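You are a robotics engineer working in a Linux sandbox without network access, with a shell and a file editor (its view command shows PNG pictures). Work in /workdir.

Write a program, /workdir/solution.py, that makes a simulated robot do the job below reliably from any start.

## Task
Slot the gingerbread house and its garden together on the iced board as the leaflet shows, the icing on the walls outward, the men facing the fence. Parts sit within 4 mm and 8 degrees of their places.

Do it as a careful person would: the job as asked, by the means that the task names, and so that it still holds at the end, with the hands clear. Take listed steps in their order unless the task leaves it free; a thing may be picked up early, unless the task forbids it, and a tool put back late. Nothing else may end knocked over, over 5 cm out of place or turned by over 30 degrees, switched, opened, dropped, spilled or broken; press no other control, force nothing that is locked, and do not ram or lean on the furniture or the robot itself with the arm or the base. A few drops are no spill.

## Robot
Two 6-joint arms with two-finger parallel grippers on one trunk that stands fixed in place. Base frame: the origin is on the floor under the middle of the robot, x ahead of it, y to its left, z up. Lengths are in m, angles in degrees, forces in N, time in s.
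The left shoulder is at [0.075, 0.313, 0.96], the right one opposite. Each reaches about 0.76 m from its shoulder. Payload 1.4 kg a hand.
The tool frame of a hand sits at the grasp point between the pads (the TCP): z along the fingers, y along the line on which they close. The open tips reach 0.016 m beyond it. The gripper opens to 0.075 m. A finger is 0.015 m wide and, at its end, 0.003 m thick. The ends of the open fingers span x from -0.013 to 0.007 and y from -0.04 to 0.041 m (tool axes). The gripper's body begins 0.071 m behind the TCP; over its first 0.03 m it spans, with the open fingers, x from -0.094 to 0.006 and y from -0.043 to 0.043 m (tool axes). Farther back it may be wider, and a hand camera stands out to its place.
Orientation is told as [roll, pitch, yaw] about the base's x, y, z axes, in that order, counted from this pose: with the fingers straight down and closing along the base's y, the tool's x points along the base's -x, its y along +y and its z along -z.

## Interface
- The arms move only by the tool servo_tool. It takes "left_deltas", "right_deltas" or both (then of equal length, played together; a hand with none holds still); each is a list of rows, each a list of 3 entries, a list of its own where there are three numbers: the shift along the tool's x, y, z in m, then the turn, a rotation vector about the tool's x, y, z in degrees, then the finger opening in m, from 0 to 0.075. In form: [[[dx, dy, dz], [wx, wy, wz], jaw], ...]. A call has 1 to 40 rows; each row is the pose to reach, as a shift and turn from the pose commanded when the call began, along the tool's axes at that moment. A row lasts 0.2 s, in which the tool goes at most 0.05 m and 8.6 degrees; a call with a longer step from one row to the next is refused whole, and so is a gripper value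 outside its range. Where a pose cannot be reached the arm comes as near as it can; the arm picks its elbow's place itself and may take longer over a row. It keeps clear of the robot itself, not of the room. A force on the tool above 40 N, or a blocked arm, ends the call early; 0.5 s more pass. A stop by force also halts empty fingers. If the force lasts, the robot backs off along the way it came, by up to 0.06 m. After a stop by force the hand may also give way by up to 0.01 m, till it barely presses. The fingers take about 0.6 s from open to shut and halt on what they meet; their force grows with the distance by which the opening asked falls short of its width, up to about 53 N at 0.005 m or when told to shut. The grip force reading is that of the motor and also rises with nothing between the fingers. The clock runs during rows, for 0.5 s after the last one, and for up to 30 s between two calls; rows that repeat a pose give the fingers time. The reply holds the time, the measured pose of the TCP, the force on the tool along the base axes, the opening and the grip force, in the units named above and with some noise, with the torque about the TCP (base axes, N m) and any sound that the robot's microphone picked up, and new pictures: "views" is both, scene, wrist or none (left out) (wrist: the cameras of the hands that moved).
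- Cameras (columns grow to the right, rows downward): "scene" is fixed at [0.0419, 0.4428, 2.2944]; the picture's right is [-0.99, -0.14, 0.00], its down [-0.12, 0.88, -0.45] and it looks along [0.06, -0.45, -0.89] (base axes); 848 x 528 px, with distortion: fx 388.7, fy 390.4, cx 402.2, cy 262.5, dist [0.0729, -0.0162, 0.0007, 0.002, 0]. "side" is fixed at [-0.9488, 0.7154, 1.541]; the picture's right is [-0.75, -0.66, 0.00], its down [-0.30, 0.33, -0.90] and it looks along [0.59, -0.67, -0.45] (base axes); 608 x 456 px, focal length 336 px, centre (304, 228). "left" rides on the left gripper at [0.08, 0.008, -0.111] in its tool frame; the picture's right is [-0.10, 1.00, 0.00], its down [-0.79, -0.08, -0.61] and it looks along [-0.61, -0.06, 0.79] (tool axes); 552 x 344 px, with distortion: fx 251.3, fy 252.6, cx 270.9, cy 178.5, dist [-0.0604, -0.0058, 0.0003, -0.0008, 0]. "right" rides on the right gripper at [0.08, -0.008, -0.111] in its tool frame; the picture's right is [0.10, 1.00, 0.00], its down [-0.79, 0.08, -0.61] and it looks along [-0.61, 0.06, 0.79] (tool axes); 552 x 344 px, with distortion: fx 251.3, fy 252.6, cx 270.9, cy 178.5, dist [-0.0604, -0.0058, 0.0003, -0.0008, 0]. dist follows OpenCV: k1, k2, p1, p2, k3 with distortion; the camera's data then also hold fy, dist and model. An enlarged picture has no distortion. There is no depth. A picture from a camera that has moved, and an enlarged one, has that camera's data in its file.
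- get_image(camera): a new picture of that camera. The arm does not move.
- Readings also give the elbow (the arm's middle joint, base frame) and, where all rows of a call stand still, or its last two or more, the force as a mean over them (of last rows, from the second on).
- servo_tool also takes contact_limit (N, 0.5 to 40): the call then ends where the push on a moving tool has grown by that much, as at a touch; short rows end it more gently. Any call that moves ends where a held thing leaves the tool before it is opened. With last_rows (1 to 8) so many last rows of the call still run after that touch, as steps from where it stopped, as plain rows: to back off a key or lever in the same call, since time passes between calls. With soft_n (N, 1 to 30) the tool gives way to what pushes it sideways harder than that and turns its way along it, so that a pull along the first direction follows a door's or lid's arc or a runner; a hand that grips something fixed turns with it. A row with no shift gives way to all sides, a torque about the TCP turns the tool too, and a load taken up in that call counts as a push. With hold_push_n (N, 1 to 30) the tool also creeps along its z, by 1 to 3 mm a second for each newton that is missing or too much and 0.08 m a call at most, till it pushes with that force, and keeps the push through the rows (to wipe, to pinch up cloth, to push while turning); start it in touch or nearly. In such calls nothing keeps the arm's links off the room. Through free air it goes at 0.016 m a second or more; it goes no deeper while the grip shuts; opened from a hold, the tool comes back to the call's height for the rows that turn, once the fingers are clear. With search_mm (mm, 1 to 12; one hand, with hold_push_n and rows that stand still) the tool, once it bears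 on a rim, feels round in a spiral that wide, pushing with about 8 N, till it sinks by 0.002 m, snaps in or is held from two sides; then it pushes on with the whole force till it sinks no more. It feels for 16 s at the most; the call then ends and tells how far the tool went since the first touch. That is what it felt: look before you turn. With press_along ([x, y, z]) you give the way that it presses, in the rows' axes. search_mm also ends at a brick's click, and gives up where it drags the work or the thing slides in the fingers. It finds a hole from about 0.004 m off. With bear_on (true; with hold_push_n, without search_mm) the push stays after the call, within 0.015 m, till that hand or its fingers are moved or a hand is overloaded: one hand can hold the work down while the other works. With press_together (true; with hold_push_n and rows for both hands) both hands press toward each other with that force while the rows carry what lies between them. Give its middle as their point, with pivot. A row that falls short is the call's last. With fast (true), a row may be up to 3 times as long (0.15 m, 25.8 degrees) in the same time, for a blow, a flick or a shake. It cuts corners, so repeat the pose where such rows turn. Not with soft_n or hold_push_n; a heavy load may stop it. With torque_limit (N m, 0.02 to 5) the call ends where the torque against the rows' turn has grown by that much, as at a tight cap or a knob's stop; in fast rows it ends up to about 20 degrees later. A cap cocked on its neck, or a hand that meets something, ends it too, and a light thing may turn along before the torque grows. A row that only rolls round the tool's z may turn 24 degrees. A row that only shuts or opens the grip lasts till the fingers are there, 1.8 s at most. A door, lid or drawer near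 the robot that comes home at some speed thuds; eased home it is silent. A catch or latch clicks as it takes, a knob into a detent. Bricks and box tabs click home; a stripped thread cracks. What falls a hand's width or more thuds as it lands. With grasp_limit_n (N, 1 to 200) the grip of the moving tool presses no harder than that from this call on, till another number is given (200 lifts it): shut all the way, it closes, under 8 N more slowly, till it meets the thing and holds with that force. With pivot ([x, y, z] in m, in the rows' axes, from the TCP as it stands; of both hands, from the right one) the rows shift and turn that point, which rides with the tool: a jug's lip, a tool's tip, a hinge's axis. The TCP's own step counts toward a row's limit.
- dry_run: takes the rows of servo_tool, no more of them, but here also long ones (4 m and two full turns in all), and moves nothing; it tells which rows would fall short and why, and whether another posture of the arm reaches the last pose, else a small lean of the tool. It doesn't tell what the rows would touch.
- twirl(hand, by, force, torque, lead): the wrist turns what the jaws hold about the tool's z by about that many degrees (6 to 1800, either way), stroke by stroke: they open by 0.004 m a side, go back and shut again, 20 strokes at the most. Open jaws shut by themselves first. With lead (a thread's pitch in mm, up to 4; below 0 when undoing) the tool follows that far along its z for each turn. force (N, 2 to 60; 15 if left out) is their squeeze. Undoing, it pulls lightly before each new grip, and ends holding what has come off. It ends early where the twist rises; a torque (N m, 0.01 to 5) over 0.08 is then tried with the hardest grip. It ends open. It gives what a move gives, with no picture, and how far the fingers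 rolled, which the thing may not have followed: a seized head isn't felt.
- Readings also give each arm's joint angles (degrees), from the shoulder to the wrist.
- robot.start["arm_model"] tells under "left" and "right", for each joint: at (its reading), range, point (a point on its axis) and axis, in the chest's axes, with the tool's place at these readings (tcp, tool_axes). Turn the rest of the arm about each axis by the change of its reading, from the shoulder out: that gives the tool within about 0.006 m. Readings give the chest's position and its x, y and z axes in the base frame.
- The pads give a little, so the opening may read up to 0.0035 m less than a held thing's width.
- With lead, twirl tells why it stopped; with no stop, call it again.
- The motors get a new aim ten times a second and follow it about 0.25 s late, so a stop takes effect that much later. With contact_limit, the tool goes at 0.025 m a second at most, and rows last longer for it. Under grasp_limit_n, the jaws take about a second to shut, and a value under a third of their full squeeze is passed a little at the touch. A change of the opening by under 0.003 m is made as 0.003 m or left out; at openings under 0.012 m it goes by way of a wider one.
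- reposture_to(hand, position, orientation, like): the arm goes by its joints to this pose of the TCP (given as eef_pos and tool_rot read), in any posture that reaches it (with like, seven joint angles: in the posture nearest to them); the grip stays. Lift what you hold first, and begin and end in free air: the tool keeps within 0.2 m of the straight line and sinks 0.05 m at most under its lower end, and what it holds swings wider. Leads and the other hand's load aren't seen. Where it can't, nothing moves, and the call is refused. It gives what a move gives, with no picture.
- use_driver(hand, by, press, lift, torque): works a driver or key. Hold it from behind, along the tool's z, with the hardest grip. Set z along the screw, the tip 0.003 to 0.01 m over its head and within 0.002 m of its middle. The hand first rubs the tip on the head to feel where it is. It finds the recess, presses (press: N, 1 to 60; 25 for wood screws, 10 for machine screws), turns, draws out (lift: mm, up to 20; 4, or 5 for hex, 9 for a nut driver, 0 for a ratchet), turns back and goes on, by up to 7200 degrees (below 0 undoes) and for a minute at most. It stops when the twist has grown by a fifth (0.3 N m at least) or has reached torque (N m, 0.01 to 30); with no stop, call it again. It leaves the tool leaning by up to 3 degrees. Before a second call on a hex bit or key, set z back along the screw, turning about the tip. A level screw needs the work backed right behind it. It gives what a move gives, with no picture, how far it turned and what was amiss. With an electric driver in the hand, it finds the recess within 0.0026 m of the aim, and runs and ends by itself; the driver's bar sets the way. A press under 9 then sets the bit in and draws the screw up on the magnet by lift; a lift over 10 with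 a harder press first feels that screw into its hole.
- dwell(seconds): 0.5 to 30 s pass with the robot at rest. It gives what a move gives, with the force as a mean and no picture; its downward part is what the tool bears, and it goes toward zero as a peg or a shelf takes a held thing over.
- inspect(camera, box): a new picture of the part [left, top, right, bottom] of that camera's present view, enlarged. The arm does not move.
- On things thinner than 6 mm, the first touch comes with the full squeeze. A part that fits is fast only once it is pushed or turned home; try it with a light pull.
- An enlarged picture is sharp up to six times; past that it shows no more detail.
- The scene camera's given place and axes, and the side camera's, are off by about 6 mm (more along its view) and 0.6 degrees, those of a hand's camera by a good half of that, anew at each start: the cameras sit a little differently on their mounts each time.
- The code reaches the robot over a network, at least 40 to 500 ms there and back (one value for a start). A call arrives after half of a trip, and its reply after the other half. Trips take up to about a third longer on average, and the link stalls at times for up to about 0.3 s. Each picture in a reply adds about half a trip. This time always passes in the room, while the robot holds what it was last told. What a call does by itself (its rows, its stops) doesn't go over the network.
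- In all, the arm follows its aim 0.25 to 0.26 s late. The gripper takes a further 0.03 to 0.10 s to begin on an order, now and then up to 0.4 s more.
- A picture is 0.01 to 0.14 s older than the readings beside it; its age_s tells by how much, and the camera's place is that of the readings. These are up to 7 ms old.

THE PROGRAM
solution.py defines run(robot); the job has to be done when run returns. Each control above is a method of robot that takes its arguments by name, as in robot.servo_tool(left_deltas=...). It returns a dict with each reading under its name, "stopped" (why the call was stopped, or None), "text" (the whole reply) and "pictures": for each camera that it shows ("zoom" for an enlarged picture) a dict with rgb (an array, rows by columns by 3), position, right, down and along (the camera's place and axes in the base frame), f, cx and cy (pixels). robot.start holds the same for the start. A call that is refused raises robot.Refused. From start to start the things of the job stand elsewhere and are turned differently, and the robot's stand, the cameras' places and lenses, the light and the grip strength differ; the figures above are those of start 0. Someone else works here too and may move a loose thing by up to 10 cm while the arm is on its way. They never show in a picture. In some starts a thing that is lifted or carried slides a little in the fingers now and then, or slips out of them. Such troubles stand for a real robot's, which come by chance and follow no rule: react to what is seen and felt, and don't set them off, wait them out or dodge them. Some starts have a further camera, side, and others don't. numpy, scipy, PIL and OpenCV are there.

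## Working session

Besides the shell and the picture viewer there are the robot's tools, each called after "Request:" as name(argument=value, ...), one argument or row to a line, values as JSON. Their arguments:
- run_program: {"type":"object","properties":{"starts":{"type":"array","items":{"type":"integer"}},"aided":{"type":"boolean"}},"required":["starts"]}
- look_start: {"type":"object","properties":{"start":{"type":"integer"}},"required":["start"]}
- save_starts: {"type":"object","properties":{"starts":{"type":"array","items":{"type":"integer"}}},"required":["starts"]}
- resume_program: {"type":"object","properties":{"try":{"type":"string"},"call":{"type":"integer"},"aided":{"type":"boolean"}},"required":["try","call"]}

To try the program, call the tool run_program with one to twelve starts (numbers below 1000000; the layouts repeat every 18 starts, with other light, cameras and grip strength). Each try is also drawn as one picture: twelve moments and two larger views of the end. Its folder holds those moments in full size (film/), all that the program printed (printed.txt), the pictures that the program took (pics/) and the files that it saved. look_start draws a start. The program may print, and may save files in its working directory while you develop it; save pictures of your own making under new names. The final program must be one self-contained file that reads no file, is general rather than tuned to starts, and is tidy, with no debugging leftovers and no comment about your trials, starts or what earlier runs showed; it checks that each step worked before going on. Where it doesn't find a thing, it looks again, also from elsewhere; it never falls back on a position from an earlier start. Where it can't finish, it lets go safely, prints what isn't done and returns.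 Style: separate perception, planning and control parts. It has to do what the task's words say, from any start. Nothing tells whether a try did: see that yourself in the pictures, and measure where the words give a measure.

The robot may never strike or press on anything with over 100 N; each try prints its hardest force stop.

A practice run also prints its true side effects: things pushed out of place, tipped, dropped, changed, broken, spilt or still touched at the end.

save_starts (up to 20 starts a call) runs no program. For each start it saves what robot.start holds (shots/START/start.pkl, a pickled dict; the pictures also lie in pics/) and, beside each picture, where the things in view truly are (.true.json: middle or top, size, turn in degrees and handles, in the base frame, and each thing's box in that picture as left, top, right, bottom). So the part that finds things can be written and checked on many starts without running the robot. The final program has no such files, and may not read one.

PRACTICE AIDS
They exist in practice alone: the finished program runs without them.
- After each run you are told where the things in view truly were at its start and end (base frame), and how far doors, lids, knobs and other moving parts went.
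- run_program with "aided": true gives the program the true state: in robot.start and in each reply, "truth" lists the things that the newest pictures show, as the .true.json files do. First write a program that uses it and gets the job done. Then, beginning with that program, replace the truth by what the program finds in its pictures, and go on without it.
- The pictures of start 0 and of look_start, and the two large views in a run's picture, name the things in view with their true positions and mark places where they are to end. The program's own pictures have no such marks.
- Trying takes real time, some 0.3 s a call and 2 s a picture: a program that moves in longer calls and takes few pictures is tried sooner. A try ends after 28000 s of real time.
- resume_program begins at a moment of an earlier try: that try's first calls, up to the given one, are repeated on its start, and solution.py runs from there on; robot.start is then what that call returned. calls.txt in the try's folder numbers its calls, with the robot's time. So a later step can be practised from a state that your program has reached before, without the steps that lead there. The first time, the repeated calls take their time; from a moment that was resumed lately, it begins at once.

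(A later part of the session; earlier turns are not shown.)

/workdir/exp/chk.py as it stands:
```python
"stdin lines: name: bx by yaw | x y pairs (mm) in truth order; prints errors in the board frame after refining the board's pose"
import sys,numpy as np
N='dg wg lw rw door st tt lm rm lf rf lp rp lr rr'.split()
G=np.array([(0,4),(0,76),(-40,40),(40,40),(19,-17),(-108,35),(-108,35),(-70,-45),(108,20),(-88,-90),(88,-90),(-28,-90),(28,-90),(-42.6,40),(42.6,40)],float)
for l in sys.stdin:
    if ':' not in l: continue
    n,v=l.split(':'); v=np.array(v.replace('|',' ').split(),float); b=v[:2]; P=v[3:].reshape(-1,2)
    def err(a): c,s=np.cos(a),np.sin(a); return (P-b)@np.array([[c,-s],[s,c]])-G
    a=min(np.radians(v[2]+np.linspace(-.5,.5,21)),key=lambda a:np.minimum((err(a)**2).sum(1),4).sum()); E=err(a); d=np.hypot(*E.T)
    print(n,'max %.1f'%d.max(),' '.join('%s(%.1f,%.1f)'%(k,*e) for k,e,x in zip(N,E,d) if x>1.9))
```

```bash
cd /workdir && python exp/chk.py <<'EOF'
4: 361 17 -74 366 19 434 38 390 66 412 -11 350 -6 365 130 364 130 299 72 409 -83 250 77 298 -93 267 19 282 -35 389 70 412 -13
108: 370 -2 -78 374 0 444 15 400 47 417 -33 358 -23 381 111 380 110 312 57 412 -104 263 64 300 -108 276 6 288 -48 401 49 418 -35
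109: 365 -50 -71 370 -48 437 -25 391 2 418 -74 355 -72 364 64 364 65 299 1 420 -145 251 3 310 -163 271 -53 290 -106 390 5 417 -77
114: 380 -48 -68 386 -46 451 -19 404 5 434 -69 372 -71 372 66 371 64 314 0 439 -141 264 -1 329 -163 287 -56 308 -108 402 8 436 -72
116: 364 17 -73 369 19 437 40 391 69 415 -9 353 -5 366 131 366 130 302 71 414 -80 253 75 303 -94 270 18 286 -36 390 71 416 -11
117: 370 -28 -72 374 -27 442 -4 396 22 421 -54 360 -51 373 86 372 85 306 24 422 -124 257 27 312 -140 276 -30 293 -83 395 25 421 -56
118: 377 4 -73 381 6 450 27 404 54 427 -22 366 -19 379 117 379 117 313 57 427 -94 264 62 316 -107 283 4 299 -49 404 58 427 -25
120: 371 -21 -74 376 -19 444 1 399 30 422 -47 359 -43 375 93 376 92 309 34 420 -119 260 39 309 -129 277 -18 292 -72 398 32 422 -50
121: 360 -89 -68 364 -88 431 -62 383 -36 413 -112 351 -113 353 24 354 25 293 -41 417 -182 244 -40 309 -204 266 -96 287 -148 383 -34 412 -115
123: 367 30 -69 371 32 438 57 391 83 420 7 357 7 361 143 362 143 300 79 424 -64 251 81 314 -84 273 24 293 -28 389 84 419 4
EOF
awk '/> carry left roof board/{f=1} f' runs/033_start2/log.txt | grep -v -E '^ *[0-9]+ +(choose_view|track) ' | head -60 | cut -c1-150
```

```text
4 max 1.7 
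108 max 1.5 
109 max 2.2 rw(0.1,2.1) tt(-0.9,2.0) lr(-1.1,1.7)
114 max 2.9 dg(0.4,2.3) lw(-0.0,2.2) rw(-0.2,2.1) lm(0.7,2.0) rr(0.7,2.8)
116 max 2.1 lw(-1.9,1.0)
117 max 3.5 st(0.6,3.5) tt(1.3,2.2)
118 max 2.0 lr(-1.1,1.6)
120 max 2.2 rw(-1.0,1.9)
121 max 1.6 
123 max 1.6 
  878   > carry left roof board
  878    > grasp left roof
  878     > grasp left roof
  878       grip left std score 14.4 lean 0 open 44 ()
  893      refit_loose left left roof True 0.98 mid [257.2 435.7 770.5] yaw 102 up [  0.1  -0.  100. ] #66 
  903       set_jaw  19.7 
  906      shut  19.2 
  918     align left right left roof board True 0.74 hold [1.4 0.8 5.4 0.6 4.5 0.7] [-0.3 0.0 0.1 0.1 0.0 -0.1] [-0.1 0.2 0.3 -0.3 -0.1 1.0] #67 #68 (
  928     align left left roof board True 0.58 hold [1.4 1.0 5.5 0.4 4.6 0.5] [-0.3 0.0 0.1 0.1 0.0 -0.1] [-0.1 0.2 0.3 -0.3 -0.1 1.0] #69  
  928    > work_home 
  930     line  [1.8 0.5 22.3 -0.0 -0.4 0.1] 
  931     push  [2.5 1.0 17.9 0.2 -0.5 0.3] 
  932     line  [2.8 1.7 13.8 0.3 -0.4 0.4] 
  934     line  [1.9 1.0 14.0 0.2 -0.3 0.3] 
  935     push  [1.6 1.4 9.8 0.1 -0.6 0.3] 
  936     push  [1.1 0.1 6.0 -0.1 -0.3 0.4] 
  938     push  [0.6 0.0 4.6 0.0 -0.1 0.5] 
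  939     push  [0.8 -0.2 3.1 -0.2 -0.1 0.2] 
  939     > sweep 
  940      line  [2.8 1.2 15.5 0.1 -0.7 0.3] 
  942      line  [1.3 6.6 15.9 -0.0 -0.3 0.3] 
  943      push  [-0.1 3.9 12.3 -0.0 -0.1 0.3] 
  945      push  [-0.6 2.2 10.0 -0.4 0.1 -0.1] 
  946      push  [-1.3 3.1 8.0 -0.5 0.0 -0.2] 
  947      push  [-0.7 3.2 6.6 -0.5 0.1 -0.2] 
  949      push  [0.7 -4.4 4.9 -1.3 -0.1 -0.2] 
  951      push  [-0.5 -6.9 3.4 -1.2 -0.1 -0.3] 
  953      push  [0.2 -8.5 2.7 -0.5 0.1 -0.5] 
  955      line  [1.0 -1.2 3.3 -0.3 0.0 -0.0] 
  956      push  [-0.3 -3.8 1.2 -0.9 0.5 -0.3] 
  956     sweep  [-0.3 -3.8  1.2] 
  956    work_home  True 
  958      line  [-0.5 -3.1 2.3 -0.6 0.3 -0.0] 
  959      line  [-0.8 -1.5 2.0 -0.4 0.2 -0.1] 
  960      line  [-0.8 -1.5 2.0 -0.4 0.2 -0.1] 
  960     set_straight  [-0.4 -2.2 -0.0 0.5 -0.0 0.1] 
  962     set_jaw  43.5 
  964   carry left roof board done (2.3s)
  967    find left board False 0.71,0.71,0.71,0.68,0.18,0.20,0.64,0.68,0.27 0.364 0.006 -73.4 [-1.2  0.5 -0.2  1.8  0.5  0.8] #70 (1.3s)
  967   examine left left roof 0.27 [0.0 0.0 0.0 0.0 0.0 0.0] sits #71 
  974    find left board False 0.70,0.70,0.70,0.67,0.70,0.20,0.13,0.15,0.45 0.364 0.006 -73.5 [-1.2  0.5 -0.3  1.8  0.4  0.8] #72 (1.4s)
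  974   examine left left roof 0.21 [0.0 0.0 0.0 0.0 0.0 0.0] sits #73 
  980    find left board False 0.78,0.78,0.80,0.79,0.14,0.12,0.20,0.79,0.29 0.364 0.006 -73.4 [-1.2  0.5 -0.2  1.8  0.4  0.8] #74 (1.3s)
  980   examine left left roof 0.17 [0.0 0.0 0.0 0.0 0.0 0.0] sits #75 
  980  PRINT left roof: it is not in its place
  980  > advance door gable
  987   examine left door gable 0.59 [-0.0 3.6 0.2 -2.7 0.2 0.8] OFF #76 
  990   examine left door gable 0.81 [-0.5 2.8 0.6 -2.0 0.1 -0.2] OFF #77 
  990   > straighten door gable
  990    > grasp door gable
  990     > grasp door gable
  990       grip left std score 15.3 lean 5 open 31 (False,)
  995       find left board False 0.71,0.71,0.71,0.57,0.19,0.12,0.11,0.50,0.53 0.364 0.006 -73.5 [-1.2  0.5 -0.3  1.9  0.4  0.8] #78 (1.4s)
  995      refit_seated left door gable True 0.48 [-0.5 0.6 0.6 -1.8 0.1 -0.4]  
 1008      set_jaw  14.6 
 1010      line  [-0.9 0.5 0.9 0.0 0.2 0.2] 
 1011      line  [-0.2 0.9 0.8 0.2 -0.1 0.2] 
 1012      line  [-1.2 0.1 1.0 -0.1 0.2 0.2] 
 1012     set_straight  [0.8 1.4 -0.1 0.1 0.2 -0.2] 
 1014     set_jaw  31.3 
```

```bash
cd /workdir && cat sh.py | head -20; python sh.py 033_start2 'o_068_watch_z*' 'o_069*' 'o_071_exam_z*' 'o_073_exam_z*'
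```

```text
import sys,glob,cv2,numpy as np
run=sorted(glob.glob('/workdir/runs/%s*'%sys.argv[1].rstrip('/')))[0]; fs=[]
for n in sys.argv[2:]:
    fs+=sorted(glob.glob(run+'/o_%03d_*.jpg'%int(n))) if n.isdigit() else sorted(glob.glob(run+'/'+n))
cols=1 if len(fs)==1 else 2 if len(fs)<=4 else 3; w={1:1104,2:800,3:552}[cols]
ims=[cv2.resize(cv2.imread(f),(w,int(w*.623)),interpolation=cv2.INTER_AREA) for f in fs]
for i,f in zip(ims,fs): cv2.putText(i,f.split('/')[-1][:-4],(4,16),0,.5,(0,255,255),1)
while len(ims)%cols: ims.append(ims[0]*0)
cv2.imwrite('/workdir/v/a.png',np.vstack([np.hstack(ims[r:r+cols]) for r in range(0,len(ims),cols)]))
```

View /workdir/v/a.png

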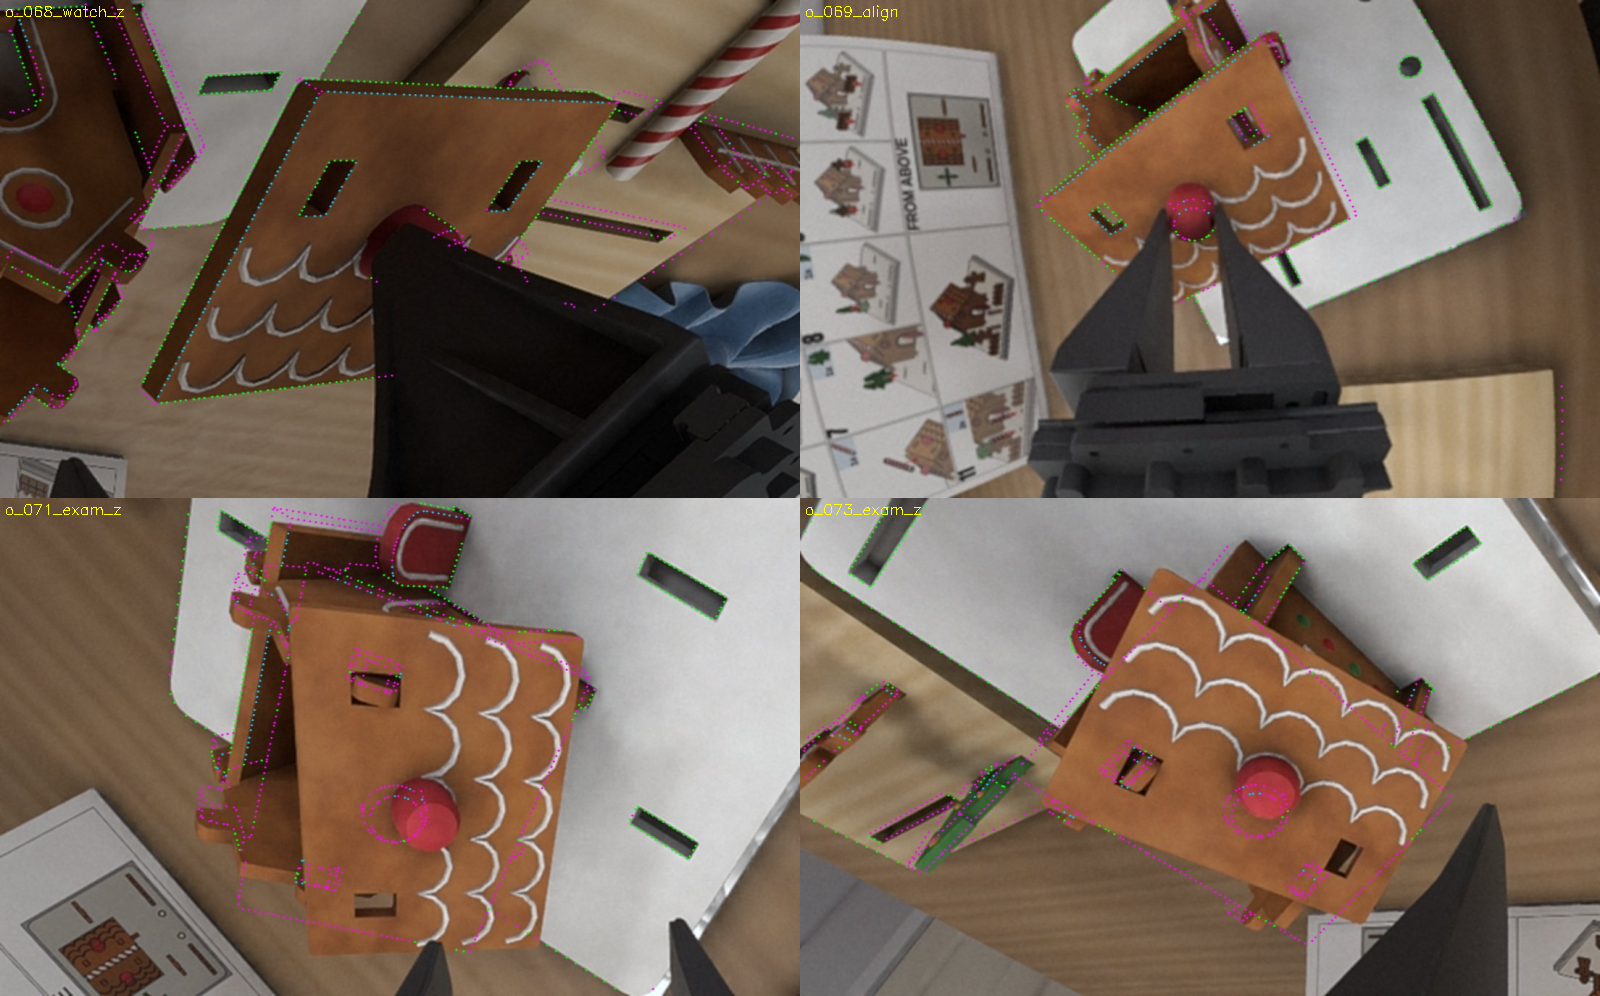

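```bash
cd /workdir && sed -n '/^class Search/,$p' src/c_perception.py | head -135
```

```text
class Search:
    """Rough places of a frame that carries bodies, found by trying many poses on blurred colour maps."""

    def __init__(self, picture, root, bodies, scene, count=160):
        self.picture, self.root = picture, root
        eye, rows = picture.eye, []
        for body in bodies:
            shape, T = body.shape, body.world
            view = unit(apply(inverse(T), eye) - shape.points)
            slab = np.isin(shape.colours, (WHITE, WOOD))
            outline = (dot(view, shape.first) > 0) != (dot(view, shape.second) > 0)
            index = np.flatnonzero(np.where(slab, shape.first[:, 2] > 0.9, outline))[::3]
            across = unit(np.cross(shape.along[index], view[index]))
            across *= np.sign(dot(across, shape.first[index] + shape.second[index]))[:, None]
            outward = np.where(slab[index, None], shape.second[index], across) @ T[:3, :3].T
            points = apply(T, shape.points[index])
            free = ~picture.hides(points + outward * 0.5 * MM, scene)
            rows.append(np.c_[points, outward, shape.colours[index]][free])
        rows = np.vstack(rows)
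        rows = rows[np.linspace(0, len(rows) - 1, min(count, len(rows))).astype(int)]
        back = inverse(root.world)
        self.points, self.outward = apply(back, rows[:, :3]), rows[:, 3:6] @ back[:3, :3].T
        self.colours = rows[:, 6].astype(int)
        self.metres_per_pixel = np.linalg.norm(rows[:, :3] - eye, axis=1).mean() / picture.focal[0] if len(rows) else 1

    def score(self, to_camera, size):
        """For each pose of the root in the camera's frame, the mean step in colour across the outline."""
        picture, total = self.picture, 0
        blur = round(size / self.metres_per_pixel * 1.4) / 2
        to_camera = to_camera.astype(np.float32)
        for colour in np.unique(self.colours):
            rows = self.colours == colour
            pair = np.vstack([self.points[rows] + k * size * self.outward[rows] for k in (-1, 1)]).astype(np.float32)
            pixels = picture.pixels(pair @ to_camera[:, :3, :3].transpose(0, 2, 1) + to_camera[:, None, :3, 3])
            inside, outside = np.split(picture.sample(picture.share(colour, blur), pixels), 2, axis=1)
            total = total + ((inside - outside) * np.logical_and(*np.split(picture.shows(pixels), 2, axis=1))).sum(1)
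        return total / max(len(self.points), 1)

    def scan(self, reach, turns, size, keep):
        """The best few distinct (score, pose) of the root within `reach` of where it is, turned about z by `turns`."""
        offsets = np.arange(-reach, reach + 1e-6, size)
        x, y = (grid.ravel() for grid in np.meshgrid(offsets, offsets))
        steps = [np.c_[x, y, np.zeros((len(x), 3)), np.full(len(x), turn)] for turn in turns]
        seen = inverse(self.picture.camera.world) @ self.root.world
        scores = np.concatenate([self.score(seen @ steps_to_poses(step), size) for step in steps])
        steps, best = np.vstack(steps), []
        while len(best) < keep and scores.max() > 0:
            step = steps[scores.argmax()]
            best.append((scores.max(), self.root.local @ from_step(step)))
            off = steps - step
            scores[(np.hypot(off[:, 0], off[:, 1]) < 3.1 * size) & (np.abs(wrap(off[:, 5])) < 25 * DEG)] = 0
        return best

    def refine(self, free, sizes):
        """Poses of the frames in `free`, each within its spread, with the best score nearby. Sizes are in mm."""
        nodes, scale = list(free), np.concatenate(list(free.values()))
        camera, random = self.picture.camera, np.random.default_rng(0)
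        mean, cloud = np.zeros(len(scale)), np.eye(len(scale))
        for size in np.repeat(sizes, 3) * MM:
            trials = np.vstack([mean, mean + random.standard_normal((300, len(cloud))) @ cloud])
            root, eye = self.root.world, camera.world
            for node, steps in zip(nodes, np.split(trials * scale, len(nodes), axis=1)):
                change = node.world @ steps_to_poses(steps) @ inverse(node.world)
                root = change @ root if self.root.hangs_on(node) else root
                eye = change @ eye if camera.hangs_on(node) else eye
            scores = self.score(np.linalg.inv(eye) @ root, size) - 0.002 * dot(trials, trials)
            elite = trials[np.argsort(-scores)[:25]]
            cloud = (elite - (0.6 * elite.mean(0) + 0.4 * mean)) * 1.1 / np.sqrt(len(elite))
            mean = elite.mean(0)
        return {node: node.local @ from_step(step) for node, step in zip(nodes, np.split(mean * scale, len(nodes)))}
```

```bash
cd /workdir && awk '/> advance left wall/{f=1} f' runs/033_start14/log.txt | grep -v -E '^ *[0-9]+ +(choose_view|track|push|line|> grasp|find left board False|find right board False) ' | head -75 | cut -c1-170
```

```text
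  535  > advance left wall
  535   > carry left wall board
  535       grip left std score 6.7 lean 15 open 31 ()
  544      refit_seated left left wall True 0.87 [-0.0 -0.2 0.0 -0.1 -0.1 0.0]  
  552       set_jaw  6.2 
  555      shut  6.0 
  565     align left right left wall board True 0.88 hold [0.4 0.2 0.4 -0.4 -0.4 -0.1] [0.2 -0.5 0.1 0.2 0.7 -1.9] [-0.4 -0.5 -0.2 0.2 0.3 -0.1] #62 #63 
  565    > work_home 
  578     enter  False corner [-0.7  2.8 36.8] aim [-0.7  1.1] 
  590    work_home  False 
  590  PRINT left wall: it does not go in
  594  > advance door gable
  602   examine right door gable 0.51 [0.6 12.6 -2.0 -12.7 0.3 -0.7] OFF #64 
  606   examine right door gable 0.58 [-1.0 15.0 -2.2 -14.4 -1.0 -1.5] OFF #65 
  609   examine right door gable 0.56 [0.2 11.7 -1.2 -10.8 0.8 -2.0] OFF #66 
  609   > straighten door gable
  609       grip right std score 11.2 lean 35 open 31 (False,)
  615      refit_seated right door gable True 0.65 [-0.2 -0.7 -0.2 -12.1 -1.1 -1.4]  
  623      set_jaw  14.0 
  625     set_straight  [-0.6 -0.6 -0.4 0.2 -0.2 -0.3] 
  627     set_jaw  31.0 
  629   straighten door gable done (1.2s)
  629  advance door gable open (4.0s)
  629  > advance door gable
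  634   examine right door gable 0.57 [-1.0 5.3 -2.6 -5.1 -0.7 -0.7] OFF #68 
  637   examine right door gable 0.46 [-0.8 1.0 -0.3 -0.7 -0.9 -0.3] sits #69 
  640   examine right door gable 0.54 [-1.5 2.0 -3.1 -1.7 -1.2 -1.4] OFF #70 
  640   > straighten door gable
  640       grip right std score 13.9 lean 15 open 31 (False,)
  646      refit_seated right door gable False 0.40 [-0.3 -0.2 -2.3 -5.1 -0.7 -0.7] #71 
  650      examine right door gable 0.58 [-1.4 0.6 -1.1 0.4 -1.1 -2.1] sits #72 
  660      set_jaw  12.0 
  661     set_straight  [-0.7 -0.4 0.2 0.5 -0.1 -0.2] 
  663     set_jaw  31.0 
  665   straighten door gable done (1.2s)
  665  advance door gable open (4.0s)
  665  > advance door gable
  669   examine right door gable 0.64 [-0.3 2.9 -1.9 -2.1 0.2 -0.0] OFF #73 
  673   examine right door gable 0.46 [-0.4 0.1 -0.3 -0.1 -0.2 -1.6] sits #74 
  673   > straighten door gable
  673       grip right std score 15.3 lean 5 open 31 (False,)
  679      refit_seated right door gable False 0.37 [-0.5 0.7 -1.8 -2.1 0.2 -0.0] #75 
  684      examine right door gable 0.62 [-0.1 2.8 -2.2 -2.2 -0.1 -0.1] OFF #76 
  688      examine right door gable 0.56 [1.0 1.5 -2.1 -1.2 0.2 0.8] sits #77 
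  700      set_jaw  12.0 
  702     set_straight  [0.0 -0.0 -0.0 0.0 -0.1 0.1] 
  704     set_jaw  31.0 
  706   straighten door gable done (2.2s)
  706  advance door gable open (3.9s)
  706  > advance door gable
  710   examine right door gable 0.62 [-0.9 0.8 -0.5 -0.7 -0.6 -2.3] sits #78 
  710  advance door gable checked (0.9s)
  710  > advance window gable
  714   examine right window gable 0.89 [0.0 -0.7 0.1 -0.0 0.1 0.1] sits #79 
  714  advance window gable checked (0.9s)
  714  > advance left wall
  714   > carry left wall board
  726     align left right left wall board True 0.84 hold [-1.0 0.1 -1.2 -0.1 4.8 0.2] [-0.3 -0.1 -0.5 -0.7 -0.6 -2.3] [-0.4 -0.7 0.1 -0.1 0.0 0.2] #80 #81 
  726    > work_home 
  740     enter  False corner [ 0.3  2.4 35. ] aim [-1.3  0.6] 
  753    work_home  False 
  754    align left right left wall board True 0.82 hold [-1.3 -0.3 -1.2 0.2 4.9 0.6] [-0.3 -0.1 -0.5 -0.7 -0.6 -2.3] [-0.4 -0.7 0.1 -0.1 0.0 0.2] #83 #84 (1.4s)
  754    lies_home  False [-3.8 1.6 14.0 0.2 -0.5 -0.6] 
  754  PRINT left wall: it does not go all the way in
  760  > advance door gable
  767   examine right door gable 0.54 [-0.0 14.4 -3.1 -14.5 -0.0 0.8] OFF #85 
  770   examine right door gable 0.57 [-0.6 14.1 -1.9 -11.9 -0.4 2.4] OFF #86 
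  774   examine right door gable 0.52 [-1.4 12.8 -0.8 -12.9 -0.8 -2.5] OFF #87 
  774   > straighten door gable
  774       grip right std score 11.2 lean 35 open 31 (False,)
  781      refit_seated right door gable True 0.46 [0.1 1.1 -0.6 -10.6 -0.4 2.3]  
  784  PRINT door gable: the fingers have met something
  786  > advance door gable
  791   examine right door gable 0.50 [0.9 7.4 0.2 -6.4 0.6 -1.3] OFF #88 
  794   examine right door gable 0.54 [0.4 13.2 -2.6 -12.7 -0.2 -0.3] OFF #89 
```

```bash
cd /workdir; wc -l src/*.py; ls -d runs/033* | head -20
```

```text
   229 src/a_geometry.py
   322 src/b_kit.py
   144 src/b_robot.py
   372 src/c_perception.py
   416 src/d_world.py
   446 src/e_planning.py
   372 src/f_control.py
   513 src/g_job.py
  2814 total
runs/033_start108
runs/033_start109
runs/033_start114
runs/033_start116
runs/033_start117
runs/033_start118
runs/033_start120
runs/033_start121
runs/033_start123
runs/033_start14
runs/033_start2
runs/033_start4
```

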